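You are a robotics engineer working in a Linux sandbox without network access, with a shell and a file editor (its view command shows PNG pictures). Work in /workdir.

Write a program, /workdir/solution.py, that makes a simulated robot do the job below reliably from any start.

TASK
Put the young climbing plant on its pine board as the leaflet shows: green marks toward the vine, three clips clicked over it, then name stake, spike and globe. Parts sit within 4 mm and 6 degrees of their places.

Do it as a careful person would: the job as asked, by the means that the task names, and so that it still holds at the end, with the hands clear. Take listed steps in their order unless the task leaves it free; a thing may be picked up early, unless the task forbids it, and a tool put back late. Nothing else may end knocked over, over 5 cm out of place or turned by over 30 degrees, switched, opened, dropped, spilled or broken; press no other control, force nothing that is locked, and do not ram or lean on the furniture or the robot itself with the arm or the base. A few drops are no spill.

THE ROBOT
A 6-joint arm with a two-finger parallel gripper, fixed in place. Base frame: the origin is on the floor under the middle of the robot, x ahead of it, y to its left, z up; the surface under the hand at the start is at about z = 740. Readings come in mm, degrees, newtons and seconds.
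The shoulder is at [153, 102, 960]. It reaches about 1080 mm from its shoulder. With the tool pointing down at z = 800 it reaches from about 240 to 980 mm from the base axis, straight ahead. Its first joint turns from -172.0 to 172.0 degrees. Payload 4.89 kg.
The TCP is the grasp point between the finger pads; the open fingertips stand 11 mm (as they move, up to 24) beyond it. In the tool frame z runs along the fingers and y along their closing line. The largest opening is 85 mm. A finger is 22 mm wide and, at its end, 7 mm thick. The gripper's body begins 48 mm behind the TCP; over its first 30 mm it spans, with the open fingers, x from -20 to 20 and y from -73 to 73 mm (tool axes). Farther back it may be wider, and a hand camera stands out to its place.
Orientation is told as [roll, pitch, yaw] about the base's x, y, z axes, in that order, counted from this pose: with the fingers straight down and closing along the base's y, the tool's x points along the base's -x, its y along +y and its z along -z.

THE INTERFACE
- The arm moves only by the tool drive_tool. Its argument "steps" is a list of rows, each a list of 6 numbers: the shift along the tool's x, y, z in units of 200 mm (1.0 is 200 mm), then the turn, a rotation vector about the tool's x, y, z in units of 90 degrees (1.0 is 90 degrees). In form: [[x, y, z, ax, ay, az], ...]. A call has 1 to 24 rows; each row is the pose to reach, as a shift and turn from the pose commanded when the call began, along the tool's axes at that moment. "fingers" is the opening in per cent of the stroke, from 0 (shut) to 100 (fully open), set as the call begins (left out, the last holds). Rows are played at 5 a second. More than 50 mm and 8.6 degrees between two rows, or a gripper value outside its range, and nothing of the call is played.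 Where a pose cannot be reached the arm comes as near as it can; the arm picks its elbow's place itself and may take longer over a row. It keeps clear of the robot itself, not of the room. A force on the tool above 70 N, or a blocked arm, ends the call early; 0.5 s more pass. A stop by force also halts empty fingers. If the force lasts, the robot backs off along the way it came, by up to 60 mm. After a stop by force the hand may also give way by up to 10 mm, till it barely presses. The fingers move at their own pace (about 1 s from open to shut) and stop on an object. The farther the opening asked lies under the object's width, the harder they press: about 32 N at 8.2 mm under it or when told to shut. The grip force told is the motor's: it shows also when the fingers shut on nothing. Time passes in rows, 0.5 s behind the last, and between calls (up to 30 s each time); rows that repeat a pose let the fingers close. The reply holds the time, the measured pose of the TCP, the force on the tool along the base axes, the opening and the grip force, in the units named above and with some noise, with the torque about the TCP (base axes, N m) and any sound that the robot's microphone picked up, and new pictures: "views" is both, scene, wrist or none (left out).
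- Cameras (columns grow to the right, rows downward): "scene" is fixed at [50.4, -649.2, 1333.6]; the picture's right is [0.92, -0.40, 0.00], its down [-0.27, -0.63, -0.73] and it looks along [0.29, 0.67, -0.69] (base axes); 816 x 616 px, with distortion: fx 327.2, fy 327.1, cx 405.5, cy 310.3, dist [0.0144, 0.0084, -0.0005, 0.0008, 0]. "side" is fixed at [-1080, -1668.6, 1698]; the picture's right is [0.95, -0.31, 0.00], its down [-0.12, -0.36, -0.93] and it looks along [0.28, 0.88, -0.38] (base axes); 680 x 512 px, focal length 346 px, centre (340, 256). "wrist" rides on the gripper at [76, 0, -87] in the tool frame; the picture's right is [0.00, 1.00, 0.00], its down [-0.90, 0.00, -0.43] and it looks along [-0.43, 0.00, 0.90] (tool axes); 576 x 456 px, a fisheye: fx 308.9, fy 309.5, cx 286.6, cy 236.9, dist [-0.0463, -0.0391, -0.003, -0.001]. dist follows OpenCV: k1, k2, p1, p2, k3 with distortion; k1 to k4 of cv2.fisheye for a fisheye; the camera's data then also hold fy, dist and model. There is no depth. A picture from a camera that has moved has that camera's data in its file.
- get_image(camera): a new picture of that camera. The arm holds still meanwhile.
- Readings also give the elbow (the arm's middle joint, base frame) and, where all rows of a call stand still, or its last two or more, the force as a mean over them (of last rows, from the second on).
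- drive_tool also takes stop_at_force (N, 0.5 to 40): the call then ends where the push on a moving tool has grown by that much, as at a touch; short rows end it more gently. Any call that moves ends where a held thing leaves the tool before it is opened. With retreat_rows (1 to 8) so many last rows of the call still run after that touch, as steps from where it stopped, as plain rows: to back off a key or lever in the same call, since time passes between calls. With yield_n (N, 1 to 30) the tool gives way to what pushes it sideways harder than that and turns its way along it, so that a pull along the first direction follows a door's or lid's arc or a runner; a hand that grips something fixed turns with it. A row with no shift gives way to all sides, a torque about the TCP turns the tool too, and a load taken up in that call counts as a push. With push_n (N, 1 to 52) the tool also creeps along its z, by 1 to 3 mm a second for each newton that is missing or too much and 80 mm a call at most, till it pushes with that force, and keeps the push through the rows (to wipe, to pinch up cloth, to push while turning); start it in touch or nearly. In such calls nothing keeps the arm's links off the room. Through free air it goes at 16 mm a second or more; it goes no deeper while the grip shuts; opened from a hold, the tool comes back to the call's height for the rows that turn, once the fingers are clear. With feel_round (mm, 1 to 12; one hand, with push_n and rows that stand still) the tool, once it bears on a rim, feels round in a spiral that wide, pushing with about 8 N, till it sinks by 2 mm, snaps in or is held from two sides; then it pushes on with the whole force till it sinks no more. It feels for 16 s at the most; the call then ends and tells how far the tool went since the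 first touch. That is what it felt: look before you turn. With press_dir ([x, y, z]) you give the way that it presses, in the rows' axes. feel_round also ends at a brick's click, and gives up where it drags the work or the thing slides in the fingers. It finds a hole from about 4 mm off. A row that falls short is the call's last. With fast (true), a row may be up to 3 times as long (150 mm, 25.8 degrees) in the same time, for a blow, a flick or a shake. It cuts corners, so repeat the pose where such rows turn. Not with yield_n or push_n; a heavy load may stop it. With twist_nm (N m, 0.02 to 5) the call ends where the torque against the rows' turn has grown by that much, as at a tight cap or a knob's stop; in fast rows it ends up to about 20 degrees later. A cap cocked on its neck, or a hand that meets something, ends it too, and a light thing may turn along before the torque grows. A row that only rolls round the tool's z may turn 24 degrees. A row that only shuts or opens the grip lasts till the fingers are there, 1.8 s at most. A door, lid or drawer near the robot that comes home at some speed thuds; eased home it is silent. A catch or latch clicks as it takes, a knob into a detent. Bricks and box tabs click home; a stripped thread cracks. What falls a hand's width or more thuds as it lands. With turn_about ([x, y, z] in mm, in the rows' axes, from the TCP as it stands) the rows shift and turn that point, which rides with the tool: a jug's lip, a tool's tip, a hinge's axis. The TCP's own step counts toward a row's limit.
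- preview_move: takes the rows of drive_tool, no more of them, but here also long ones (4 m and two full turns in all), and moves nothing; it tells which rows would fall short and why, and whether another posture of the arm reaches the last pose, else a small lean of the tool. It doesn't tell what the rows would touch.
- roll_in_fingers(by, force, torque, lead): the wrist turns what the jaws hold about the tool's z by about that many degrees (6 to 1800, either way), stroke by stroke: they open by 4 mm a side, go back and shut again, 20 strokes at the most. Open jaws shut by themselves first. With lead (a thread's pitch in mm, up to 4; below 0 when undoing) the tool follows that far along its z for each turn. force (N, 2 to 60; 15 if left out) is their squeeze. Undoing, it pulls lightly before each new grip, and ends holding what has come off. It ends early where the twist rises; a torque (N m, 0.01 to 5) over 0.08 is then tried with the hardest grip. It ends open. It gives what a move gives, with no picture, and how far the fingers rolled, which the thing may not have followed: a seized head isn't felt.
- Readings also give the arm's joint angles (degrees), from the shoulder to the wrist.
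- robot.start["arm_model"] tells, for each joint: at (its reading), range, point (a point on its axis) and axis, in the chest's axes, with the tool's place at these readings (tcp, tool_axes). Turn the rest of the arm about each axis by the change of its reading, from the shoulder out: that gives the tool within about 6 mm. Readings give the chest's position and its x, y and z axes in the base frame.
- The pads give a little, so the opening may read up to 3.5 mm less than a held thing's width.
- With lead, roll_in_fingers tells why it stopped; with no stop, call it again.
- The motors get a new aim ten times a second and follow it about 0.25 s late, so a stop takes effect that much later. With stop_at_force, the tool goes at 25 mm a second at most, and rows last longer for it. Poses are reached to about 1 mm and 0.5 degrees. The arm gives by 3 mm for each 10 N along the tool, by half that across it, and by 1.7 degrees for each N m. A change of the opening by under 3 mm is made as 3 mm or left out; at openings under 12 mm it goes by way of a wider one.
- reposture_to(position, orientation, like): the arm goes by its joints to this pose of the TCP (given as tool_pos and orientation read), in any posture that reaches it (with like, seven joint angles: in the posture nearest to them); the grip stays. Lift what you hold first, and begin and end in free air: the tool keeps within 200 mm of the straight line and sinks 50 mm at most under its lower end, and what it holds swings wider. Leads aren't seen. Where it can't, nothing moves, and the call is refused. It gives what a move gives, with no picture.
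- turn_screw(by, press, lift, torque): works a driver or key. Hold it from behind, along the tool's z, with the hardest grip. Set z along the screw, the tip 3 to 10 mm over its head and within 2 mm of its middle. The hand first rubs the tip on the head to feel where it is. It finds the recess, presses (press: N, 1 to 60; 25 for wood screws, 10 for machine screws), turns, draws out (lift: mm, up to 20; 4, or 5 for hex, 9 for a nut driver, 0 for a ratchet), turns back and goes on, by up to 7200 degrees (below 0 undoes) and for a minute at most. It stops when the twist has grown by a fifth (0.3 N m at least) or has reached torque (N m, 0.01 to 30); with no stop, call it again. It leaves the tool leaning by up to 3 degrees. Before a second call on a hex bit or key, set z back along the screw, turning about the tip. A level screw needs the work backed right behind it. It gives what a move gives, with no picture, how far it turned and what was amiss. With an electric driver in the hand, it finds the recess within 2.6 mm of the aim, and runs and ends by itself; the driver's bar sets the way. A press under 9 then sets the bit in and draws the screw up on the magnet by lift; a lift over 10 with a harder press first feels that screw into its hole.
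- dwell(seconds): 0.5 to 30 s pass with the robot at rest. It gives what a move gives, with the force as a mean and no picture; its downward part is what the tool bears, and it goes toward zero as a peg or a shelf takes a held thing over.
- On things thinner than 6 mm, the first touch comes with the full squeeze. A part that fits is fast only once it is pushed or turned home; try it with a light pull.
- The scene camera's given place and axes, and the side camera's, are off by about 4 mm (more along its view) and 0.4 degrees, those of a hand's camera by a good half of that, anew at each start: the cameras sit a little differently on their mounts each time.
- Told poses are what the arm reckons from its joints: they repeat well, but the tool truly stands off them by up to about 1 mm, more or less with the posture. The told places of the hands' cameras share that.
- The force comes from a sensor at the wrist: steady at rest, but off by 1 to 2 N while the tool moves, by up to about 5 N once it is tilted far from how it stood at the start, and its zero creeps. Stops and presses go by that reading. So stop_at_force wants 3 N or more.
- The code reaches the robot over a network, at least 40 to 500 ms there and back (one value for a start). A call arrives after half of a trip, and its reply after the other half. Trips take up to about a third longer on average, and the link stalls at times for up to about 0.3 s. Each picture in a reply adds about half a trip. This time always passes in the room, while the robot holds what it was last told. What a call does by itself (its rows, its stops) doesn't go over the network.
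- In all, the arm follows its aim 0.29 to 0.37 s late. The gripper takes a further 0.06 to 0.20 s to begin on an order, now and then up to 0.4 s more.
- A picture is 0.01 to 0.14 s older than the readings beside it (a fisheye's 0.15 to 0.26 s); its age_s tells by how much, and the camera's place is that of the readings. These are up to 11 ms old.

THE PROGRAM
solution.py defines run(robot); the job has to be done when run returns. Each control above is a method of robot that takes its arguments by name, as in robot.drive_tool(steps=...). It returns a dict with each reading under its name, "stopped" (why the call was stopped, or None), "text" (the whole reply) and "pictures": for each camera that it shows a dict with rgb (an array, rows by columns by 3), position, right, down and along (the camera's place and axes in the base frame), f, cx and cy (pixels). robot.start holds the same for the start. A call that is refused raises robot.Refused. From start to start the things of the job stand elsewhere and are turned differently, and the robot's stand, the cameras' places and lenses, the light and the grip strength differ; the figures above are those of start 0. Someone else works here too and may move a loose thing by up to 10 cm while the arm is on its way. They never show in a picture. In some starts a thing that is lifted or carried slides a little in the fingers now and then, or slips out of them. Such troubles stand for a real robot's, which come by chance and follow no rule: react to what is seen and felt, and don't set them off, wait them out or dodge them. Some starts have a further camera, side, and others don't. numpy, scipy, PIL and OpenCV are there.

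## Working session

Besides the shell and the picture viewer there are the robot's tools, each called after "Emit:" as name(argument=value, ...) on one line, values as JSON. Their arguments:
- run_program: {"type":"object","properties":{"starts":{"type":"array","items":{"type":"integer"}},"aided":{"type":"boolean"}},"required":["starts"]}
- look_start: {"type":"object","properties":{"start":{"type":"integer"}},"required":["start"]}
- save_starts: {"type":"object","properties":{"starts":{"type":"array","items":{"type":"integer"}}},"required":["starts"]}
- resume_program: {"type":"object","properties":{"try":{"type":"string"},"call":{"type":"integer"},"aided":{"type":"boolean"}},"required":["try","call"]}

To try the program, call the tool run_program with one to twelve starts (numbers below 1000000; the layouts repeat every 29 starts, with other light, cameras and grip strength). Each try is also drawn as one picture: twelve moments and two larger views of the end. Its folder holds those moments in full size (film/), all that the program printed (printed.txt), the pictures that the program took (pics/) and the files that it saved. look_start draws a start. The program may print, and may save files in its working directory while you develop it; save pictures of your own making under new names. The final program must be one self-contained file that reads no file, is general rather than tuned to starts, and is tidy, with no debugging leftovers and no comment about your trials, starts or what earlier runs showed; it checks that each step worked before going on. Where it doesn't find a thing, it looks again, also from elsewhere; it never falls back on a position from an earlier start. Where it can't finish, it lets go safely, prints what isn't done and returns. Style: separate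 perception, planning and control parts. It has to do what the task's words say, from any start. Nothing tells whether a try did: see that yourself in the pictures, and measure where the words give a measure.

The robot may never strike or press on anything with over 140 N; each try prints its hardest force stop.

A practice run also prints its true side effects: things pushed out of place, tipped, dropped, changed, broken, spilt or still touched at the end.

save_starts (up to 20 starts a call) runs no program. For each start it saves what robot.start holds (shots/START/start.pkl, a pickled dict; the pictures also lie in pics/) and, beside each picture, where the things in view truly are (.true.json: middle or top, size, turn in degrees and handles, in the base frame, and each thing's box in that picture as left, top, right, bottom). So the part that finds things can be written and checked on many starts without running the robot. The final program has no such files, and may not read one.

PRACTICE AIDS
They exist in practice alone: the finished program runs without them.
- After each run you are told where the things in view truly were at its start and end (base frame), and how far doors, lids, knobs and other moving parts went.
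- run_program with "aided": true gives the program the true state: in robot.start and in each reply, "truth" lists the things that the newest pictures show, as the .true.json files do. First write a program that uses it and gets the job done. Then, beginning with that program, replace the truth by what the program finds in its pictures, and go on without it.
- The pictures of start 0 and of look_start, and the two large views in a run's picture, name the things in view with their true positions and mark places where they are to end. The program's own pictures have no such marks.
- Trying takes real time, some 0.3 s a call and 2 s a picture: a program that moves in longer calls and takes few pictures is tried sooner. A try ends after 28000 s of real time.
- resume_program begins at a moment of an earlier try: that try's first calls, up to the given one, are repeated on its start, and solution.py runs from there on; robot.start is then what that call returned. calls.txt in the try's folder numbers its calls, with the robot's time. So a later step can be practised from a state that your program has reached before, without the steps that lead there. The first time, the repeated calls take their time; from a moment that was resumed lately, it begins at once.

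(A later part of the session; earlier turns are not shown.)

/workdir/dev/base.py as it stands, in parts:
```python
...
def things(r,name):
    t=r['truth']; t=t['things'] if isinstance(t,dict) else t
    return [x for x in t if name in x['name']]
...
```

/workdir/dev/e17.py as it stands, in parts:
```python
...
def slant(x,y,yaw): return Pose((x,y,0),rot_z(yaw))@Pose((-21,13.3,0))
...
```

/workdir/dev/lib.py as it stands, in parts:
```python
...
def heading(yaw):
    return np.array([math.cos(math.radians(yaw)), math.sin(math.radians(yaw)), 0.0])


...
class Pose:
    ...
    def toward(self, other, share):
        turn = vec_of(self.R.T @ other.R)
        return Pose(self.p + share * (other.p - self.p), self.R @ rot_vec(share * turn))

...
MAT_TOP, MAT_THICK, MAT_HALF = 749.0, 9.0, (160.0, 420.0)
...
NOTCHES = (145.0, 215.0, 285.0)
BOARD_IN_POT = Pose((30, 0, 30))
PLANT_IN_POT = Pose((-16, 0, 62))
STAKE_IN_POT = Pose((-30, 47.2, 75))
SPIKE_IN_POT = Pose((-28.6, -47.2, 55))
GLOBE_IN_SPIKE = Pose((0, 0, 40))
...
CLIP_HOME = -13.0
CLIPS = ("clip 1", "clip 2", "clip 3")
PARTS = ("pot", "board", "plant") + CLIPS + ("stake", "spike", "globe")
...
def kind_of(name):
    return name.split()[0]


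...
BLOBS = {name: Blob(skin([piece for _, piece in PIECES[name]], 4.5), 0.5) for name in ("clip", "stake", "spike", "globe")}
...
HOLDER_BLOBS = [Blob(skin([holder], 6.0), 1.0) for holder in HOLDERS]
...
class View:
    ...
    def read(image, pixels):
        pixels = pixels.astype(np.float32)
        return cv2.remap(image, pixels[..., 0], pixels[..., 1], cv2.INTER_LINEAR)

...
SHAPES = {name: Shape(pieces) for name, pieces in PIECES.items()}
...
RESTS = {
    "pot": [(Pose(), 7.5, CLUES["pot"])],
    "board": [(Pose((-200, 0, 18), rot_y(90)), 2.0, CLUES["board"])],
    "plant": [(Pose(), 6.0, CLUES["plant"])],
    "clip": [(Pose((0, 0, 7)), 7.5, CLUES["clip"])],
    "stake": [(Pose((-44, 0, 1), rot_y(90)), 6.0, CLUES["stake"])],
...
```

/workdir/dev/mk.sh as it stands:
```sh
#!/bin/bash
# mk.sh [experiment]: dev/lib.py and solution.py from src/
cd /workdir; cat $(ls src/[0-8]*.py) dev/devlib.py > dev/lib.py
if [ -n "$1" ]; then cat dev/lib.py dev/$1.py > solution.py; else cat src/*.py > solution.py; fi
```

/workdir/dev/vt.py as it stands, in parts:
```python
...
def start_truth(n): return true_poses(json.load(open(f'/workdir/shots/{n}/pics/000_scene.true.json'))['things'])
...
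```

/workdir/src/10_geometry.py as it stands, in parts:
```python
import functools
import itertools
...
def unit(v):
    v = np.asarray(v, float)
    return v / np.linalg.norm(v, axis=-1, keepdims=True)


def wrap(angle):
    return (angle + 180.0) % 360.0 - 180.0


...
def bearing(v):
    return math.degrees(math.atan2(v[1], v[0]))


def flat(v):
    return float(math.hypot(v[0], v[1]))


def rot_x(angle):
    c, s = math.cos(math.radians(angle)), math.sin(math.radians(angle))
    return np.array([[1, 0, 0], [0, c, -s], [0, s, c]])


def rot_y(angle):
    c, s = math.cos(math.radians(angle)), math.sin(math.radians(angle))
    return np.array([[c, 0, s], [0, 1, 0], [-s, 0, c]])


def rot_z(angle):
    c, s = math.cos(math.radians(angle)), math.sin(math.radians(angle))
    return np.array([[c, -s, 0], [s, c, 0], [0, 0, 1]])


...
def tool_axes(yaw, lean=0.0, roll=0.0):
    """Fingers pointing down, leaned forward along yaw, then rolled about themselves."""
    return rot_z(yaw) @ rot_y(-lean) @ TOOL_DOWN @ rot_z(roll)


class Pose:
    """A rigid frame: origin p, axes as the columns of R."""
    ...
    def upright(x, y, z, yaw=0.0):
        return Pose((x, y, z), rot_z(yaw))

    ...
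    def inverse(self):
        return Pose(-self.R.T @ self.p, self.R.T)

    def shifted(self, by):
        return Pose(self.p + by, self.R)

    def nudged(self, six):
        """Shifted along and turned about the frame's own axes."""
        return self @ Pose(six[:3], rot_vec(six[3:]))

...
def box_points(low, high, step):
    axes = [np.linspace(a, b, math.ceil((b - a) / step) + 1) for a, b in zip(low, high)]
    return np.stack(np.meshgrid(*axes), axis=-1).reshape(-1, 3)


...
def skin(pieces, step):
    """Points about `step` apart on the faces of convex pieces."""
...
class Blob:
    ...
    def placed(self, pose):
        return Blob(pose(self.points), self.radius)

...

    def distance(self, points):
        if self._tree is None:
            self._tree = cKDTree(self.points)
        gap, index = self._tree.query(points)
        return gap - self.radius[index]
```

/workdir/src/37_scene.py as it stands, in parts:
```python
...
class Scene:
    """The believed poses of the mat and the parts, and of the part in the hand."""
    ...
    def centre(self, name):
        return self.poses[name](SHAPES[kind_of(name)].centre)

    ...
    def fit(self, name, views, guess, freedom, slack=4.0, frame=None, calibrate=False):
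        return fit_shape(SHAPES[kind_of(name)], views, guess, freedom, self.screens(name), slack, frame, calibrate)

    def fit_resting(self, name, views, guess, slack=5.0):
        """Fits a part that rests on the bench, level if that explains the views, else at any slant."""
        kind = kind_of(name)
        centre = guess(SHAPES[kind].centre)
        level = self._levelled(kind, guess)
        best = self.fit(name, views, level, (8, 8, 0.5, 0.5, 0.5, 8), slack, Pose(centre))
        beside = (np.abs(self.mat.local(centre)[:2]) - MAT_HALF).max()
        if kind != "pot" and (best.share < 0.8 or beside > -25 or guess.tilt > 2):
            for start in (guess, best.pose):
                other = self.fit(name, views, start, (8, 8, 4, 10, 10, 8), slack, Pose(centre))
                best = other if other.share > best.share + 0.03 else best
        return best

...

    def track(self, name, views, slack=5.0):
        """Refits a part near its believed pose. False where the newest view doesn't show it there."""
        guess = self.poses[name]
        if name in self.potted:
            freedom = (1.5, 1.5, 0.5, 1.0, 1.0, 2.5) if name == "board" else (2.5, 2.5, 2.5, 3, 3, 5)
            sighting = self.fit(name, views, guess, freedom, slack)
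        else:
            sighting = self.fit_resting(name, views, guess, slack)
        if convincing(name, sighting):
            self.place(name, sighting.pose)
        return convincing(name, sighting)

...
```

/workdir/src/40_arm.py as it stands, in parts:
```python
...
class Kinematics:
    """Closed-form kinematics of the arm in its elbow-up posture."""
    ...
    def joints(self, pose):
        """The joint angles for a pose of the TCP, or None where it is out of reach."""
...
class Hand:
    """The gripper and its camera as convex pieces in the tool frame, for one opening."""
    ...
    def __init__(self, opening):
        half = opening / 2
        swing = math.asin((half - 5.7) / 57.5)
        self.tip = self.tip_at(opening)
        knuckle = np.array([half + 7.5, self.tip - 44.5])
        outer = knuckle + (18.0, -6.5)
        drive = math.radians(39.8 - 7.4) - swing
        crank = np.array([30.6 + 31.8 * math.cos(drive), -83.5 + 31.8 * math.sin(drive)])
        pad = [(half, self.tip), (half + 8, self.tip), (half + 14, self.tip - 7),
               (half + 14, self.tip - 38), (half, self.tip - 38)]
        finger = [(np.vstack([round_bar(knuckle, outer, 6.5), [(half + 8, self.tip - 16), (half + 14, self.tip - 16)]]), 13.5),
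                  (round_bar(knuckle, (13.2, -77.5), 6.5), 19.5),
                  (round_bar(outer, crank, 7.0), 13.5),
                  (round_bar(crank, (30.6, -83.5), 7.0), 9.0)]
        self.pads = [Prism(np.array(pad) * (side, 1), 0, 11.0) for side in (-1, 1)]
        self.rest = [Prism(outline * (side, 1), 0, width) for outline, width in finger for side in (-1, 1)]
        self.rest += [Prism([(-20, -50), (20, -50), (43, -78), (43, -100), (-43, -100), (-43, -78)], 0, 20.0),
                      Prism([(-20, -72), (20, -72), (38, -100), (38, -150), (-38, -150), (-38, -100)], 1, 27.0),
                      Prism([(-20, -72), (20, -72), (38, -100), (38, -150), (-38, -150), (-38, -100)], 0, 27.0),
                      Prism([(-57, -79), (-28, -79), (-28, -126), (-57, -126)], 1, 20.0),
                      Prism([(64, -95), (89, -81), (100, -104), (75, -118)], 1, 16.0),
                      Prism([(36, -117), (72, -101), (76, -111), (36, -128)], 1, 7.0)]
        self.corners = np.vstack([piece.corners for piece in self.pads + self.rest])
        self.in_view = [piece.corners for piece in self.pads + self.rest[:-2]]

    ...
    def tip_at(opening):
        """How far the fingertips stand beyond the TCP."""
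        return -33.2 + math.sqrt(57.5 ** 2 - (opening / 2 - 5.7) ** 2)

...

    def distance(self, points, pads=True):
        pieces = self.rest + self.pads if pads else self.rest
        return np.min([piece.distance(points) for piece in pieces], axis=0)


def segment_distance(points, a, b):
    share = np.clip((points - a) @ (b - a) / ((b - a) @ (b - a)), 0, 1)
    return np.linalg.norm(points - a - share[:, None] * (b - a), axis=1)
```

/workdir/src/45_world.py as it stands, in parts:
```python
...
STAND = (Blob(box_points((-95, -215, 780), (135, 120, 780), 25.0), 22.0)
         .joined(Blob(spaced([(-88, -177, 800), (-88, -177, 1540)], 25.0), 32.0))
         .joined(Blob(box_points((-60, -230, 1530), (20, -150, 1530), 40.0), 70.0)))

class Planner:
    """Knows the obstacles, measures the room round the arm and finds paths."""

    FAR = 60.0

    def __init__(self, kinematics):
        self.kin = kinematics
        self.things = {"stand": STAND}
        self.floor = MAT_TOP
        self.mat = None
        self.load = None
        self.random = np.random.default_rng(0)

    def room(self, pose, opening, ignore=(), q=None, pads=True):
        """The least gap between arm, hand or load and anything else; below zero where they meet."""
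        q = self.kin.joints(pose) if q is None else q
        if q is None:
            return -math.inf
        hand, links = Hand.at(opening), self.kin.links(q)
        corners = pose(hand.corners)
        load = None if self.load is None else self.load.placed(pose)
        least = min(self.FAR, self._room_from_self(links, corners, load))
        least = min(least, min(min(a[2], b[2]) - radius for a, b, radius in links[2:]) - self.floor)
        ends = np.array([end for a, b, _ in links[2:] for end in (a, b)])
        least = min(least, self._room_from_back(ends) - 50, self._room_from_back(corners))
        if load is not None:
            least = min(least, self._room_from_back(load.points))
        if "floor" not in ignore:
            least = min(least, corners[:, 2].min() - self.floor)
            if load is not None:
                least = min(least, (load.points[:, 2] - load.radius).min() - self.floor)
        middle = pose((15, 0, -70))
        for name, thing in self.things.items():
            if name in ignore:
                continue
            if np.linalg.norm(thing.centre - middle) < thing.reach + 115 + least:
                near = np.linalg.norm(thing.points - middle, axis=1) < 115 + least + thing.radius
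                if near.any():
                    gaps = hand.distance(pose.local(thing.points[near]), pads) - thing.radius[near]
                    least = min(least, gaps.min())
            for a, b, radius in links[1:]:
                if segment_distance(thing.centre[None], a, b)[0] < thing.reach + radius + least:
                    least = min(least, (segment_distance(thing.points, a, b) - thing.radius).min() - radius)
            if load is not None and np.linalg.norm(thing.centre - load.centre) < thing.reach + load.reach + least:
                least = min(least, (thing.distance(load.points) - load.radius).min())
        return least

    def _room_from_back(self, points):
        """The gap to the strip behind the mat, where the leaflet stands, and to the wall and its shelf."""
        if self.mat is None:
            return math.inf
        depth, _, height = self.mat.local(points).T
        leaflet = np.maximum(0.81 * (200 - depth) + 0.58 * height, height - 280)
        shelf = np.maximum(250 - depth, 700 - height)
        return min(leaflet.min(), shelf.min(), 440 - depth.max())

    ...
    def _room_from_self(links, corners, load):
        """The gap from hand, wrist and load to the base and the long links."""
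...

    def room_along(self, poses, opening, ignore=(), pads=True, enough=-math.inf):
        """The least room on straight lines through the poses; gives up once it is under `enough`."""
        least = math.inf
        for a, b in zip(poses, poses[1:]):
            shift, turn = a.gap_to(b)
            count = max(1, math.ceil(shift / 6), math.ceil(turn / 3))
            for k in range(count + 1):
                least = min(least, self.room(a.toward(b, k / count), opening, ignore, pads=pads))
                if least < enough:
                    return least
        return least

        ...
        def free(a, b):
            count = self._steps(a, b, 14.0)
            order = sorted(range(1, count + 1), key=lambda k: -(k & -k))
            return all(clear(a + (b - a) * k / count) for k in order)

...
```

```bash
cd /workdir && python3 - <<'E'
s=open('src/37_scene.py').read()
a=s.index('    def fit_resting('); b=s.index('    def track(')
s=s[:a]+'''    def fit_resting(self, name, views, guess, slack=5.0, calibrate=False):
        """Fits a part that rests on the bench, level if that explains the views, else at any slant."""
        kind = kind_of(name)
        pivot = Pose(guess.p if guess.tilt < 30 else guess(SHAPES[kind].centre))
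        beside = (np.abs(self.mat.local(pivot.p)[:2]) - MAT_HALF).max()
        if guess.tilt > 30 or kind == "stake":
            best = self.fit(name, views, guess, (6, 6, 1.0, 3, 3, 8), slack, pivot)
        else:
            height = MAT_TOP - MAT_THICK * (beside > 0) + RESTS[kind][0][0].p[2]
            level = Pose.upright(*guess.p[:2], height, guess.yaw)
            best = self.fit(name, views, level, (8, 8, 0.4, 0.1, 0.1, 8), slack, Pose(level.p), calibrate)
        if not calibrate and (best.share < 0.75 or kind == "clip" and beside > -25):
            for start in (guess, best.pose):
                other = self.fit(name, views, start, (8, 8, 4, 10, 10, 8), slack, pivot)
                best = other if other.share > best.share + 0.03 else best
        return best

'''+s[b:]
open('src/37_scene.py','w').write(s)

s=open('src/45_world.py').read()
a=s.index('    def __init__(self, kinematics)'); b=s.index('    def _room_from_back')
s=s[:a]+'''    def __init__(self, kinematics):
        self.kin = kinematics
        self.things = {"stand": STAND}
        self.floor = BLIND_FLOOR
        self.mat = None
        self.load = None
        self.random = np.random.default_rng(0)

    def learn(self, scene):
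        """Takes its obstacles and its load from the scene; keeps high while a tall part is unaccounted for."""
        self.mat = scene.mat
        self.things = {name: BLOBS[kind_of(name)].placed(pose) for name, pose in scene.poses.items()}
        self.things["stand"] = STAND
        if scene.mat is not None:
            self.things.update({f"holder {k}": blob.placed(scene.mat) for k, blob in enumerate(HOLDER_BLOBS)})
        self.load = scene.held and BLOBS[kind_of(scene.held)].placed(scene.hold)
        known = set(scene.poses) | {scene.held}
        self.floor = max([MAT_TOP] + [floor for name, floor in UNSEEN_FLOORS.items() if name not in known])

    def supposing(self, load=None, **things):
        """A planner with another load, and with things added or, where given as None, taken away."""
        other = copy.copy(self)
        other.load = load
        other.things = {name: blob for name, blob in {**self.things, **things}.items() if blob is not None}
        return other

    def room(self, pose, opening, ignore=(), q=None):
        """The least gap between arm, hand or load and anything else; hand and load may touch what is ignored."""
        q = self.kin.joints(pose) if q is None else q
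        if q is None:
            return -math.inf
        hand, links = Hand.at(opening), self.kin.links(q)
        corners = pose(hand.corners)
        load = None if self.load is None else self.load.placed(pose)
        least = min(self.FAR, self._room_from_self(links, corners, load))
        least = min(least, min(min(a[2], b[2]) - radius for a, b, radius in links[2:]) - self.floor)
        ends = np.array([end for a, b, _ in links[2:] for end in (a, b)])
        least = min(least, self._room_from_back(ends) - 50, self._room_from_back(corners))
        if load is not None:
            least = min(least, self._room_from_back(load.points))
        if "floor" not in ignore:
            least = min(least, corners[len(hand.pad_corners):, 2].min() - self.floor, self._height(pose(hand.tips)))
            if load is not None:
                least = min(least, self._height(load.points))
        middle = pose((15, 0, -70))
        for name, thing in self.things.items():
            for a, b, radius in links[1:]:
                if segment_distance(thing.centre[None], a, b)[0] < thing.reach + radius + least:
                    least = min(least, (segment_distance(thing.points, a, b) - thing.radius).min() - radius)
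            if name in ignore:
                continue
            if np.linalg.norm(thing.centre - middle) < thing.reach + 115 + least:
                near = np.linalg.norm(thing.points - middle, axis=1) < 115 + least + thing.radius
                if near.any():
                    least = min(least, (hand.distance(pose.local(thing.points[near])) - thing.radius[near]).min())
            if load is not None and np.linalg.norm(thing.centre - load.centre) < thing.reach + load.reach + least:
                least = min(least, (thing.distance(load.points) - load.radius).min())
        return least

    def _height(self, points):
        """How far the lowest of some points is above the mat, or above the bench beside it."""
        if self.floor > MAT_TOP or points[:, 2].min() > MAT_TOP + self.FAR:
            return points[:, 2].min() - self.floor
        local = self.mat.local(points)
        return (local[:, 2] + np.clip((np.abs(local[:, :2]) - MAT_HALF).max(axis=1) - 2, 0, MAT_THICK)).min()

'''+s[b:]
s=s.replace('''class Planner:''','''BLIND_FLOOR = 1110.0
UNSEEN_FLOORS = {"plant": BLIND_FLOOR, "pot": 890.0, "globe": 855.0, "spike": 840.0}


class Planner:''').replace('''70.0)))


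BLIND''','''70.0)))
BLIND''')
s=s.replace('ignore=(), pads=True, enough','ignore=(), enough').replace('opening, ignore, pads=pads)','opening, ignore)')
open('src/45_world.py','w').write(s)

s=open('src/40_arm.py').read()
s=s.replace('''        self.corners = np.vstack([piece.corners for piece in self.pads + self.rest])
''','''        self.pad_corners = np.vstack([piece.corners for piece in self.pads])
        self.corners = np.vstack([piece.corners for piece in self.pads + self.rest])
        self.tips = skin([piece.corners for piece in self.pads], 5.0)
''')
s=s.replace('''    def distance(self, points, pads=True):
        pieces = self.rest + self.pads if pads else self.rest
        return np.min([piece.distance(points) for piece in pieces], axis=0)''','''    def distance(self, points):
        return np.min([piece.distance(points) for piece in self.pads + self.rest], axis=0)''')
open('src/40_arm.py','w').write(s)
s=open('src/10_geometry.py').read()
s=s.replace('import functools','import copy\nimport functools')
s=s.replace('''    def nudged(self''','''    def backed(self, distance):
        """Drawn back along the frame's own z."""
        return self.shifted(-distance * self.R[:, 2])

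    def nudged(self''')
open('src/10_geometry.py','w').write(s)
E
cat > src/50_plans.py <<'E'


# ======================================================================================
# Planning: grasps, ways into the pot, and viewpoints
# ======================================================================================

CAMERA_PLACE, CAMERA_AIM = np.array([76.0, 0.0, -87.0]), unit([-0.43, 0.0, 0.903])


class Grasp:
    """The tool's pose in a part's frame, the openings that go with it, and where the approach begins."""

    def __init__(self, point, over, axes, width, spread, shut=0.0, approach=None):
        self.pose = Pose(point, axes).backed(Hand.tip_at(width) - over)
        self.width, self.spread, self.shut = width, spread, shut
        self.standoff = self.pose.backed(62) if approach is None else self.pose.shifted(approach)


def tab_grasp(lean, roll=0.0):
    """The clip by its tab, the pads as deep as the bench and the clip's shoulders allow."""
    sine, cosine = math.sin(math.radians(abs(lean))), math.cos(math.radians(lean))
    height = -5.7 + 11 * sine
    if lean > 0:
        back = min(11 * cosine, (7 - height) * cosine / sine)
    else:
        back = 11 * cosine + 12.7 * sine / cosine
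    return Grasp((-7.8 - back, 0, height), 0, tool_axes(0, lean, roll), 12.0, 26)


def shoulder_grasp(lean, roll, bank):
    """The clip across its arms."""
    height = -5.0 + 11 * math.sin(math.radians(abs(lean))) + 20 * math.sin(math.radians(abs(bank)))
    return Grasp((5, 0, height), 0, rot_x(bank) @ tool_axes(0, lean, roll), 33.2, 46, 27)


GRASPS = {
    "board": [Grasp((0, 0, level), 9.5, tool_axes(0, 45), 29.9, 50) for level in (170, 185)]
             + [Grasp((-2.5, 0, 175), 0.0, tool_axes(0, 45), 29.9, 50)],
    "plant": [Grasp((22, 0, 66.5), 5.2, tool_axes(0, 45), 6.0, 24, approach=(-60, 0, 40))],
    "clip": [tab_grasp(lean) for lean in (45, 38, 52)],
    "stake": [Grasp((0, 0, 77), 11, tool_axes(0, lean), 46.0, 62, 40.5) for lean in (45, 35, 55, 65)],
    "spike": [Grasp((0, 0, 72), 9, tool_axes(0, lean), 29.4, 48, 24) for lean in (45, 35)],
    "globe": [Grasp((0, 0, 72), 10, tool_axes(0, lean), 47.6, 66, 43) for lean in (70, 62, 80)],
}
# Grasps that only serve to move a clip to a place where it can be taken properly.
SHIFTING_GRASPS = ([shoulder_grasp(lean, roll, 0) for lean in (0, 20, -20) for roll in (0, 180)]
                   + [tab_grasp(lean, roll) for lean in (0, 20, -20, 35) for roll in (0, 180)]
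                   + [shoulder_grasp(lean, roll, bank) for bank in (0, 12, -12) for lean in (40, -40, 0) for roll in (0, 180)])
ROUND = ("spike", "globe")


def at(x, y, z, pitch=0.0):
    return Pose((x, y, z), rot_y(pitch))


def slanted(x, y, yaw):
    """A clip's pose beside its seat, from where the tip of its left arm is on the board."""
    return Pose((x - CLIP_HOME, y, 0), rot_z(yaw)) @ Pose((-21, 13.3, 0))


class Entry:
    """A part's way to its seat, as poses in the seat's frame, and the hand's way out."""

    def __init__(self, outside, inside, release, retreat=None):
        self.outside, self.inside, self.release, self.retreat = outside, inside, release, retreat

    def way_out(self, tool, seat):
        return tool.backed(62) if self.retreat is None else tool.shifted(seat.R @ self.retreat)


ENTRIES = {
    "board": Entry([at(0, 0, 125), at(0, 0, 88)], [at(0, 0, 70), at(0, 0, -4)], 50),
    "plant": Entry([at(-50, 0, 85), at(-2, 0, 58)], [at(-1, 0, 15), at(0, 0, -3)], 20),
    "clip": Entry([slanted(-48, -13.3, 0), slanted(-20, -13.3, 0)],
                  [slanted(*step) for step in ((-12, -15.5, 12), (-3.2, -15.5, 12), (-3.2, -11.5, 12), (-3.2, -11.5, 6),
                                               (-3.2, -11.8, 0), (0, -13.3, 0), (6.7, -13.3, 0), (10, -13.3, 0))],
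                  26, (-45, 0, 0)),
    "stake": Entry([at(-35, 0, 62), at(0, 0, 59), at(0, 0, 40)], [at(0, 0, 26), at(1.2, 0, 12, 2.0), at(1.2, 0, -4, 2.6)], 54),
    "spike": Entry([at(-35, 0, 82), at(0, 0, 79), at(0, 0, 60)], [at(0, 0, 40), at(0, 0, 13)], 38),
    "globe": Entry([at(-45, 0, 73), at(-25, 0, 46, -12), at(0, 0, 43, -12)], [at(1, 0, 30, -10), at(0, 0, 24), at(0, 0, -4)], 56),
}


class Pinch:
    """The tool's pose, in a clip's frame, in which the fingers span the clip's tab and the board's back."""

    def __init__(self, offset, axes, width, standoff):
        self.pose, self.width = Pose(np.add(offset, (-21, 0, 0)), tool_axes(*axes)), width
        self.spread, self.standoff = width + 10, self.pose.backed(standoff)


PINCHES = {"clip 1": Pinch((30.2, 7.2, 6.3), (-124, 56.5, -33.5), 52.2, 80),
           "clip 2": Pinch((29.3, 7.8, 0.8), (-116, 91, 22), 53.4, 55),
           "clip 3": Pinch((30.2, 2.9, 3.2), (-127.5, 73, -26), 53.8, 80)}


def seat_of(name, poses):
    """Where a part belongs, given the pot and what is in it so far."""
    pot = poses["pot"]
    if name in CLIPS:
        return poses["board"] @ Pose((CLIP_HOME, 0, NOTCHES[CLIPS.index(name)]))
    if name in ROUND:
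        seat = Pose(poses["spike"](GLOBE_IN_SPIKE.p) if name == "globe" else pot(SPIKE_IN_POT.p), pot.R)
        return seat @ Pose(R=rot_z(-21))
    return pot @ {"board": BOARD_IN_POT, "plant": PLANT_IN_POT, "stake": STAKE_IN_POT}[name]


def finished(pot):
    """The poses of all parts once the job is done."""
    poses = {"pot": pot}
    for name in PARTS[1:]:
        poses[name] = seat_of(name, poses)
    return poses


def entry_room(planner, name, seat, grasp):
    """The arm's room while it seats a part; the hand's place among the potted parts is known to be free."""
    entry = ENTRIES[kind_of(name)]
    tools = [seat @ pose @ grasp.pose for pose in entry.outside + entry.inside[-1:]]
    tools.append(entry.way_out(tools[-1], seat))
    return min(planner.room(tool, entry.release, PARTS) for tool in tools)


def assembly_room(planner, pot):
    """The arm's least room over the whole job for a pose of the pot."""
    poses = finished(pot)
    built = planner.supposing(**{name: BLOBS[name].placed(poses[name]) for name in PARTS[:3]})
    least = math.inf
    for name in PARTS[1:]:
        least = min(least, entry_room(built, name, poses[name], GRASPS[kind_of(name)][0]))
        if name in PINCHES:
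            pinch = PINCHES[name]
            least = min([least] + [built.room(poses[name] @ pose, pinch.spread, PARTS) for pose in (pinch.pose, pinch.standoff)])
        if least < 0:
            break
    return least


def best_pot_yaw(planner, pot):
    """The heading of the pot that lies deepest within those at which the whole job can be reached."""
    yaws = np.arange(0, 360, 4.0)
    rooms = np.array([assembly_room(planner, Pose.upright(*pot.p, yaw)) for yaw in yaws])
    rooms = np.clip(rooms, -10, 25)
    merit = sum(np.roll(rooms, k) * (6 - abs(k)) for k in range(-5, 6)) / 36 - np.abs(wrap(yaws - pot.yaw)) / 200
    return float(yaws[np.argmax(merit)])


RIM_SPREAD = 28.0


def rim_stroke(planner, pot, turn):
    """Tool poses that turn the pot by its rim, as far toward `turn` as one stroke can."""
    count = max(2, math.ceil(abs(turn) / 4))
    best = ((0, 0), None)
    for side in (90, -90):
        grasp = Pose((75, 0, 136), tool_axes(side))
        yaws = np.arange(0, 360 + abs(turn), abs(turn) / count) * np.sign(turn) if abs(turn) > 8 else None
        for first in np.arange(0, 360, 12.0):
            stroke, least = [], math.inf
            for yaw in first + np.linspace(0, turn, count + 1):
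                tool = Pose.upright(*pot.p, yaw) @ grasp
                room = min(planner.room(pose, RIM_SPREAD, ["pot"]) for pose in (tool, tool.backed(55)))
                if room < 15 or stroke and abs(planner.kin.joints(tool)[5] - planner.kin.joints(stroke[-1])[5]) > 30:
                    break
                stroke.append(tool)
                least = min(least, room)
            best = max(best, ((len(stroke), least), stroke), key=lambda option: option[0])
    return best[1] if best[0][0] > 1 else None


def pick_room(planner, name, part, grasp):
    """The room while the hand closes in on a part and lifts it; the fingertips may come close to the bench."""
    tool, others = part @ grasp.pose, planner.supposing(**{name: None})
    if others.room(tool, grasp.width) < 0.2 or others.room(tool, grasp.spread) < 0.2:
        return -math.inf
    way = [part @ grasp.standoff, tool, tool.shifted(50 * Z)]
    camera = tool(Hand.at(grasp.spread).rest[-2].corners)[:, 2].min() - MAT_TOP
    return min(camera, others.room_along(way, grasp.spread, ["floor"], enough=1.0))


def pick_options(planner, name, part, grasps):
    """Ways to take a part, best first: the part's frame as turned for the grasp, the grasp, and its room."""
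    spins = np.arange(0, 360, 15.0) if kind_of(name) in ROUND else [0.0]
    options = []
    for rank, grasp in enumerate(grasps):
        for spin in spins:
            frame = part @ Pose(R=rot_z(spin))
            room = pick_room(planner, name, frame, grasp)
            if room > 1.5:
                q = planner.kin.joints(frame @ grasp.standoff)
                ease = np.minimum(q - planner.kin.LOW, planner.kin.HIGH - q).min()
                options.append((min(room, 14) + min(ease, 30) / 10 - abs(q[5]) / 90 - 0.7 * rank, frame, grasp, room))
    return [option[1:] for option in sorted(options, key=lambda option: -option[0])]


def free_spots(planner, name, hold):
    """Poses on the mat where a held clip can be laid down and then taken by its tab."""
    spots = planner.mat(box_points((-110, -370, 7), (110, 370, 7), 37.0))
    clear = np.min([thing.distance(spots) for thing in planner.things.values()], axis=0)
    empty = planner.supposing()
    for index in np.argsort(np.abs(np.hypot(*spots.T[:2]) - 600) / 8 - np.minimum(clear, 90)):
        for turn in (0, 30, -30, 60, -60, 90, -90):
            spot = Pose.upright(*spots[index], bearing(spots[index]) + turn)
            tool = spot @ hold.inverse()
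            if (clear[index] > 45 and pick_room(empty, name, spot, GRASPS["clip"][0]) > 14
                    and min(empty.room(pose, 46, ["floor"]) for pose in (tool, tool.shifted(60 * Z), tool.backed(50))) > 14):
                yield spot


def viewpoints(planner, target, distance, yaw, lean, opening):
    """Free tool poses from which the camera faces a point, the nearest to the wished one first."""
    changes = itertools.product((1.0, 1.2, 1.45, 1.8), (0, 20, -20, 45, -45), (0, 12, 24, 36, 50, -15))
    for scale, swing, tilt in sorted(changes, key=lambda c: 70 * (c[0] - 1) + 0.5 * abs(c[1]) + abs(c[2])):
        axes = tool_axes(yaw + swing, lean + tilt)
        pose = Pose(target - axes @ (scale * distance * CAMERA_AIM + CAMERA_PLACE), axes)
        if planner.room(pose, opening) > 20:
            yield pose
E
sed -i '/yaws = np.arange(0, 360 + abs/d' src/50_plans.py
dev/mk.sh; cat > dev/t15.py <<'E'
from vt import *
def scene_of(n):
    W=start_truth(n); sc=Scene(); sc.mat=W.pop('mat')
    sc.poses={('clip '+str(int(k[4])+1) if k.startswith('clip') else k):v for k,v in W.items()}
    pl=Planner(Kinematics(pickle.load(open(f'/workdir/shots/{n}/start.pkl','rb')))); pl.learn(sc); return sc,pl
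if __name__=='__main__':
  for n in range(29):
    sc,pl=scene_of(n); pot=sc.poses['pot']; t=time.time(); b=bearing(pot.p)
    R=[assembly_room(pl,Pose.upright(*pot.p,b+y)) for y in range(0,181,10)]
    y=best_pot_yaw(pl,pot); st=rim_stroke(pl,pot,wrap(y-pot.yaw))
    print(n,len(sc.poses),round(flat(pot.p)),' '.join('.' if r<0 else f'{r:.0f}' for r in R),'best',round(wrap(y-b)),'turn',round(wrap(y-pot.yaw)),st and round((len(st)-1)*4),f'{time.time()-t:.0f}s', [(k[:2]+k[5:],(lambda o:round(o[0][2]) if o else '-')(pick_options(pl,k,sc.poses[k],GRASPS[kind_of(k)]))) for k in PARTS[1:] if k in sc.poses])
E
python3 dev/t15.py | tr -d "'(),"
```

```text
0 9 645 . . . . . . . . 24 39 . . . . . . . . . best 82 turn 57 60 9s [bo 48 pl 34 cl1 - cl2 12 cl3 - st 45 sp 23 gl 21]
1 9 785 . . . . . . . . . 38 53 . . . . . . . . best 98 turn -28 28 8s [bo 48 pl 34 cl1 17 cl2 - cl3 14 st 45 sp 19 gl 22]
2 9 778 . . . . . . . . . 39 53 . . . . . . . . best 94 turn 162 164 21s [bo - pl 29 cl1 - cl2 - cl3 - st 45 sp 15 gl 14]
3 9 753 . . . . . . . . . 38 53 53 . . . . . . . best 97 turn 49 52 12s [bo 48 pl 34 cl1 3 cl2 - cl3 - st 45 sp 20 gl 17]
4 9 750 . . . . . . . . . 37 53 53 . . . . . . . best 99 turn -141 144 13s [bo 48 pl 34 cl1 - cl2 - cl3 - st 45 sp 32 gl 35]
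5 9 697 . . . . . . . . 22 36 53 53 . . . . . . . best 94 turn 47 48 10s [bo 19 pl 33 cl1 21 cl2 - cl3 - st 45 sp 15 gl 30]
6 9 764 . . . . . . . . . 38 53 53 . . . . . . . best 96 turn 66 68 9s [bo 16 pl 34 cl1 - cl2 - cl3 - st 45 sp 54 gl 15]
7 9 758 . . . . . . . . . 39 53 53 . . . . . . . best 96 turn 13 16 7s [bo 31 pl 34 cl1 - cl2 3 cl3 - st 45 sp 38 gl 16]
8 9 744 . . . . . . . . . 38 53 53 . . . . . . . best 99 turn -154 156 15s [bo - pl 34 cl1 - cl2 - cl3 - st 45 sp 23 gl 23]
9 9 792 . . . . . . . . . 17 3 . . . . . . . . best 90 turn -148 148 16s [bo 21 pl 34 cl1 - cl2 - cl3 - st 45 sp 51 gl 19]
10 9 705 . . . . . . . . 23 36 53 53 . . . . . . . best 99 turn 49 52 10s [bo - pl 34 cl1 - cl2 - cl3 - st 45 sp 19 gl 16]
11 9 798 . . . . . . . . . 39 53 . . . . . . . . best 94 turn -8 8 6s [bo 48 pl 34 cl1 - cl2 21 cl3 - st 19 sp 23 gl -]
12 9 631 . . . . . . . . 20 37 . . . . . . . . . best 82 turn 29 32 9s [bo 30 pl 34 cl1 16 cl2 - cl3 - st - sp 19 gl 14]
13 9 818 . . . . . . . . . 40 . . . . . . . . . best 89 turn -150 152 14s [bo 48 pl 34 cl1 - cl2 - cl3 21 st - sp 19 gl 7]
14 9 631 . . . . . . . . 22 38 . . . . . . . . . best 84 turn 60 60 10s [bo 48 pl 34 cl1 - cl2 - cl3 14 st 45 sp - gl 21]
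15 9 676 . . . . . . . . 20 34 53 . . . . . . . . best 92 turn 155 156 12s [bo - pl - cl1 - cl2 - cl3 - st 45 sp 25 gl 26]
16 9 659 . . . . . . . . 13 31 52 . . . . . . . . best 90 turn -146 148 12s [bo 44 pl 34 cl1 - cl2 21 cl3 21 st 45 sp 22 gl 22]
17 9 677 . . . . . . . . . 29 48 53 . . . . . . . best 100 turn 101 104 14s [bo 12 pl 34 cl1 - cl2 - cl3 3 st 45 sp 19 gl 34]
18 9 798 . . . . . . . . . 46 . . . . . . . . . best 90 turn -59 60 10s [bo 36 pl 34 cl1 2 cl2 - cl3 - st 45 sp 17 gl 21]
19 9 776 . . . . . . . . . 38 53 . . . . . . . . best 96 turn 151 152 21s [bo 48 pl 34 cl1 - cl2 - cl3 - st 45 sp 26 gl 17]
20 9 773 . . . . . . . . . 39 53 . . . . . . . . best 95 turn 43 44 10s [bo 48 pl 34 cl1 14 cl2 - cl3 - st - sp 34 gl 28]
21 9 832 . . . . . . . . . 40 . . . . . . . . . best 90 turn 39 40 9s [bo 48 pl 34 cl1 - cl2 - cl3 - st - sp 18 gl 20]
22 9 609 . . . . . . . . 13 . . . . . . . . . . best 82 turn -50 52 15s [bo 28 pl 34 cl1 - cl2 - cl3 - st 45 sp 22 gl 26]
23 9 732 . . . . . . . . . 37 53 53 . . . . . . . best 99 turn 55 56 11s [bo 48 pl 34 cl1 17 cl2 5 cl3 21 st 45 sp 21 gl 23]
24 9 715 . . . . . . . . 23 37 53 53 . . . . . . . best 99 turn -134 136 18s [bo - pl 34 cl1 - cl2 - cl3 21 st 18 sp 25 gl 27]
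25 9 748 . . . . . . . . . 38 53 53 . . . . . . . best 97 turn 19 20 10s [bo 48 pl 34 cl1 36 cl2 - cl3 - st 45 sp 24 gl 37]
26 9 617 . . . . . . . . 17 . . . . . . . . . . best 83 turn -164 164 25s [bo 33 pl 34 cl1 21 cl2 - cl3 3 st 37 sp 14 gl 21]
27 9 760 . . . . . . . . . 37 53 53 . . . . . . . best 96 turn 133 136 17s [bo 48 pl 34 cl1 21 cl2 - cl3 21 st 45 sp 25 gl 21]
28 9 644 . . . . . . . . 12 30 . . . . . . . . . best 90 turn -6 8 9s [bo 41 pl 34 cl1 - cl2 - cl3 - st 45 sp 34 gl 25]
```

```bash
cd /workdir && cat >> dev/vt.py <<'E'
def why(pl,pose,opening,ignore=()):
    q=pl.kin.joints(pose)
    if q is None:
        k=copy.copy(pl.kin); k.LOW=np.full(6,-999); k.HIGH=np.full(6,999); q=k.joints(pose); return f'kin {None if q is None else q.round(0)}'
    o=copy.copy(pl); out={}
    o.things={}; out['base']=o.room(pose,opening,ignore); o.mat=None; o.floor=749.01; out['self']=o.room(pose,opening,ignore); o.mat=pl.mat; o.floor=pl.floor
    for n,t in pl.things.items():
        o.things={n:t}; r=o.room(pose,opening,ignore)
        if r<out['base']-1e-6: out[n]=r
    return ' '.join(f'{k}:{v:.0f}' for k,v in out.items() if v<15)
E
cat > dev/t16.py <<'E'
from t15 import *
for n,k in ((2,'board'),(8,'board'),(10,'board'),(15,'board'),(24,'board'),(15,'plant'),(12,'stake'),(13,'stake'),(20,'stake'),(21,'stake')):
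    sc,pl=scene_of(n); pl.things.pop(k)
    for g in GRASPS[k][:4]: print(n,k,[why(pl,sc.poses[k]@p,g.spread,['floor']) for p in (g.standoff,g.pose)])
sc,pl=scene_of(11); print({k:sc.mat.local(v.p).round(0) for k,v in sc.poses.items()}); pl.things.pop('globe')
for a in range(-90,91,30): g=GRASPS['globe'][0]; print(a,[why(pl,sc.poses['globe']@Pose(R=rot_z(a))@p,g.spread) for p in (g.standoff,g.pose)])
for n in (9,13,22,0):
    sc,pl=scene_of(n); pot=sc.poses['pot']; b=bearing(pot.p)
    for y in (70,80,90,100,110):
        P=finished(Pose.upright(*pot.p,b+y)); bu=pl.supposing(**{k:BLOBS[k].placed(P[k]) for k in PARTS[:3]}); o=[]
        for k in PARTS[1:]:
            e=ENTRIES[kind_of(k)]; g=GRASPS[kind_of(k)][0]; T=[P[k]@p@g.pose for p in e.outside+e.inside[-1:]]; T.append(e.way_out(T[-1],P[k]))
            if k in PINCHES: T+=[P[k]@PINCHES[k].pose,P[k]@PINCHES[k].standoff]
            w=[(i,why(bu,t,40,PARTS)) for i,t in enumerate(T) if bu.room(t,40,PARTS)<5]
            if w: o.append((k,w[-1]))
        print(n,y,o)
E
python3 dev/t16.py | tr -d "'(),"
```

```text
2 board [kin [   4.   31.  157.  221.  122. -141.] ]
2 board [kin [   7.   30.  158.  220.  124. -138.] ]
2 board [kin [   6.   27.  158.  217.  123. -139.] ]
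8 board [kin [  -4.   33.  157.  228.  117. -150.] clip 1:10]
8 board [kin [  -1.   33.  158.  228.  118. -148.] ]
8 board [kin [  -2.   30.  158.  225.  118. -148.] ]
10 board [kin [  -1.   33.  158.  227.  118. -148.] ]
10 board [kin [   1.   32.  159.  227.  120. -145.] ]
10 board [kin [   1.   29.  159.  224.  119. -146.] ]
15 board [kin [  13.   28.  159.  214.  127. -131.] ]
15 board [kin [  17.   27.  159.  211.  128. -127.] ]
15 board [kin [  16.   24.  159.  209.  128. -128.] ]
24 board [kin [  -2.   34.  159.  230.  118. -148.] ]
24 board [kin [   1.   34.  160.  230.  119. -146.] ]
24 board [kin [   0.   30.  160.  226.  119. -146.] ]
15 plant [kin [-28.   0. 162. 179.  48. -66.] ]
12 stake [ spike:-4]
12 stake [ spike:-4]
12 stake [ spike:-4]
12 stake [ spike:-4]
13 stake [kin [-49.  77.  12.  86.  45. -95.] kin [-46.  81.  11.  92.  45. -91.]]
13 stake [kin None kin None]
13 stake [ spike:-5]
13 stake [ spike:-5]
20 stake [kin None kin [-46.  86.   2.  86.  45. -92.]]
20 stake [kin None kin None]
20 stake [ kin [-48.  83.  12.  91.  35. -95.]]
20 stake [ ]
21 stake [kin None kin None]
21 stake [kin None kin None]
21 stake [kin None kin None]
21 stake [kin None kin None]
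{pot: array[ 74. -23.   0.] board: array[-109.   10.   18.] plant: array[ 30. 249.   0.] stake: array[ -93. -350.    4.] spike: array[  11. -247.    0.] globe: array[ -42. -352.    0.] clip 1: array[-150. -301.    7.] clip 2: array[-145.  -97.    7.] clip 3: array[ -63. -278.    7.]}
-90 [pot:-38 spike:7 kin [-15.  93.   9. 137. 155.  53.]]
-60 [pot:-45 spike:10 holder 4:6 base:0 self:0 pot:-23 spike:-4]
-30 [board:5 stake:14 spike:13 base:-5 self:-5 stake:-12 clip 2:-16]
0 [stake:5 base:-1 self:-1 stake:-10]
30 [stake:5 stake:-7 clip 1:4]
60 [kin None kin None]
90 [kin None kin None]
9 70 [clip 2 4 plant:-14 globe 1 kin [-17.  46.  99. 180.  10. -54.]]
9 80 [globe 2 kin [-14.  42.  90. 124.   8. -99.]]
9 90 []
9 100 [clip 2 4 spike:3]
9 110 [clip 2 4 spike:4 clip 3 3 kin None]
13 70 [clip 2 4 plant:-7 globe 1 kin [-45.  48.  93. 172.   9. -58.]]
13 80 [globe 2 kin [ -42.   45.   83.  113.    8. -106.]]
13 90 []
13 100 [clip 3 0 kin [ -36.   64.    3.   36.   55. -136.]]
13 110 [clip 2 3 kin None clip 3 3 kin None globe 2 kin None]
22 70 [clip 2 5 base:-0 self:-0]
22 80 []
22 90 [clip 2 5 kin [ -8.  41. 138. 270. 118.  21.]]
22 100 [clip 2 5 kin [-19.  41. 145. 278.  97.  22.]]
22 110 [clip 2 5 kin [-34.  43. 150. 283.  72.  22.]]
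0 70 [clip 2 4 plant:-7 globe 2 kin [ -71.   24.  117.  111.    9. -120.]]
0 80 []
0 90 []
0 100 [clip 2 5 kin [-37.  41. 140. 271.  95.  22.]]
0 110 [clip 2 5 kin [-49.  41. 143. 276.  73.  22.]]
```

```bash
cd /workdir && cat > dev/t17.py <<'E'
from vt import *
P=finished(Pose())
B={k:BLOBS[kind_of(k)].placed(P[k]) for k in PARTS}
def hroom(name,g,upto=None):
    e=ENTRIES[kind_of(name)]; T=[P[name]@p@g.pose for p in e.outside+e.inside]; out={}
    T=[(a.toward(b,s),g.width) for a,b in zip(T,T[1:]) for s in (0,.33,.66,1)]
    last=T[-1][0] if name=='spike' else P[name]@g.pose
    if name!='spike': T[-1]=(last,g.width)
    T+=[(last.toward(e.way_out(last,P[name]),s),e.release) for s in np.linspace(0,1,8)]
    for k in PARTS[:PARTS.index(name)]:
        out[k]=min((Hand.at(w).distance(t.local(B[k].points))-B[k].radius).min() for t,w in T)
    return ' '.join(f'{k}:{v:.1f}' for k,v in out.items() if v<7)
if __name__=='__main__':
  for lean in (25,35,45,55,65,75,88):
    print('stake',lean,[f'{az}: '+hroom('stake',Grasp((0,0,77),11,tool_axes(az,lean),46*math.cos(math.radians(az)),62)) for az in (-36,-24,-12,0,12,24)])
  for lean in (30,38,45,52,60): print('clip',lean,[hroom(k,tab_grasp(lean)) for k in CLIPS])
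  for lean in (30,38,45,52): print('plant',lean,hroom('plant',Grasp((22,0,66.5),5.2,tool_axes(0,lean),6,24)))
  for lean in (25,35,45,55): print('spike',lean,[hroom('spike',Grasp((0,0,72),o,tool_axes(0,lean),29.4,48)) for o in (9,5)])
  for lean in (50,55,62,70,80,90): print('globe',lean,[f'{az} '+hroom('globe',Grasp((0,0,72),10,tool_axes(az,lean),47.6,48)) for az in (-15,0,15,25)])
E
python3 dev/t17.py | tr -d "'()"
```

```text
stake 25 [-36: plant:-9.5, -24: plant:-8.5, -12: plant:-7.1, 0: plant:-6.6, 12: plant:-4.2 clip 1:6.0, 24: plant:-2.4 clip 1:0.1 clip 2:5.1]
stake 35 [-36: plant:-6.1, -24: plant:-6.0, -12: plant:-3.1, 0: plant:-0.1, 12: plant:4.4, 24: clip 1:3.5]
stake 45 [-36: plant:-5.8, -24: plant:-6.0, -12: plant:-3.1, 0: plant:0.4, 12: plant:3.7, 24: clip 1:6.6]
stake 55 [-36: plant:-6.0, -24: plant:-6.0, -12: plant:-2.4, 0: plant:1.8, 12: plant:5.5, 24: ]
stake 65 [-36: plant:-6.4, -24: plant:-6.0, -12: plant:-1.9, 0: plant:2.7, 12: plant:6.8, 24: ]
stake 75 [-36: plant:-6.5, -24: plant:-6.0, -12: plant:-1.7, 0: plant:3.3, 12: , 24: ]
stake 88 [-36: plant:-6.5, -24: plant:-6.0, -12: plant:-1.8, 0: plant:3.4, 12: , 24: ]
clip 30 [, plant:6.5, plant:4.3]
clip 38 [plant:6.0, plant:6.4, plant:5.9]
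clip 45 [plant:4.7, plant:4.4, plant:4.2]
clip 52 [plant:3.8, plant:3.9, plant:3.8]
clip 60 [plant:3.8, plant:3.5, plant:3.3]
plant 30 board:5.2
plant 38 board:5.5
plant 45 board:5.6
plant 52 pot:6.8 board:6.2
spike 25 [pot:2.7, pot:6.0]
spike 35 [pot:1.3, pot:4.9]
spike 45 [pot:1.8, pot:3.7]
spike 55 [pot:0.9, pot:3.4]
globe 50 [-15 clip 1:2.0, 0 clip 1:6.3, 15 , 25 ]
globe 55 [-15 clip 1:2.4, 0 clip 1:6.6, 15 , 25 ]
globe 62 [-15 clip 1:3.0, 0 clip 1:7.0, 15 , 25 ]
globe 70 [-15 clip 1:3.8 stake:4.8, 0 , 15 , 25 ]
globe 80 [-15 clip 1:5.0 stake:-2.4, 0 , 15 , 25 ]
globe 90 [-15 clip 1:5.3 stake:-5.0, 0 , 15 , 25 ]
```

```bash
cd /workdir && cat > dev/t16.py <<'E'
from t15 import *
def spare(k,pose):
    along=pose.R[:,2]; w=pose.p-k.TOOL*along-k.hub; q1=bearing(w)-math.degrees(math.asin(k.SIDE/flat(w))); out=heading(q1)
    pitch=math.atan2(-(along@out),-along[2]); return 817.1-math.hypot(w@out-100*math.cos(pitch),w[2]+100*math.sin(pitch))
for n in range(29):
    sc,pl=scene_of(n); S=sc.poses['stake']
    if flat(S.p)<975: continue
    print(n,S.p.round(),round(flat(S.p)))
    for az,bank in ((0,0),(0,6),(-12,0)):
        print('   ',az,bank,[round(spare(pl.kin,S@Pose((0,0,15),rot_x(bank))@Pose((0,0,-15))@Grasp((0,0,77),8,tool_axes(az,lean),46,62).pose)) for lean in (25,35,45,55,65,75,90)])
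E
python3 dev/t16.py
```

```text
3 [ 889. -421.  753.] 984
    0 0 [23, 34, 42, 47, 49, 47, -48]
    0 6 [-8, 4, 15, 24, 30, 31, -55]
    -12 0 [44, 63, 77, 87, 91, 83, -27]
11 [ 917. -370.  753.] 989
    0 0 [20, 31, 40, 45, 48, 46, -50]
    0 6 [-11, 2, 13, 22, 29, 31, -56]
    -12 0 [41, 60, 75, 85, 88, 79, -28]
13 [ 914. -444.  753.] 1016
    0 0 [-13, -3, 4, 9, 10, 7, -88]
    0 6 [-45, -33, -23, -15, -10, -9, -94]
    -12 0 [9, 26, 40, 50, 53, 47, -64]
20 [ 918. -440.  753.] 1018
    0 0 [-16, -7, 0, 4, 6, 2, -92]
    0 6 [-47, -36, -27, -19, -14, -15, -99]
    -12 0 [6, 23, 37, 46, 50, 44, -69]
21 [ 977. -430.  753.] 1067
    0 0 [-61, -50, -41, -36, -33, -33, -131]
    0 6 [-91, -79, -67, -58, -52, -48, -137]
    -12 0 [-39, -21, -7, 3, 5, -5, -106]
27 [ 907. -358.  753.] 975
    0 0 [37, 49, 58, 65, 68, 67, -30]
    0 6 [6, 20, 32, 42, 49, 52, -36]
    -12 0 [58, 77, 93, 103, 106, 96, -9]
```

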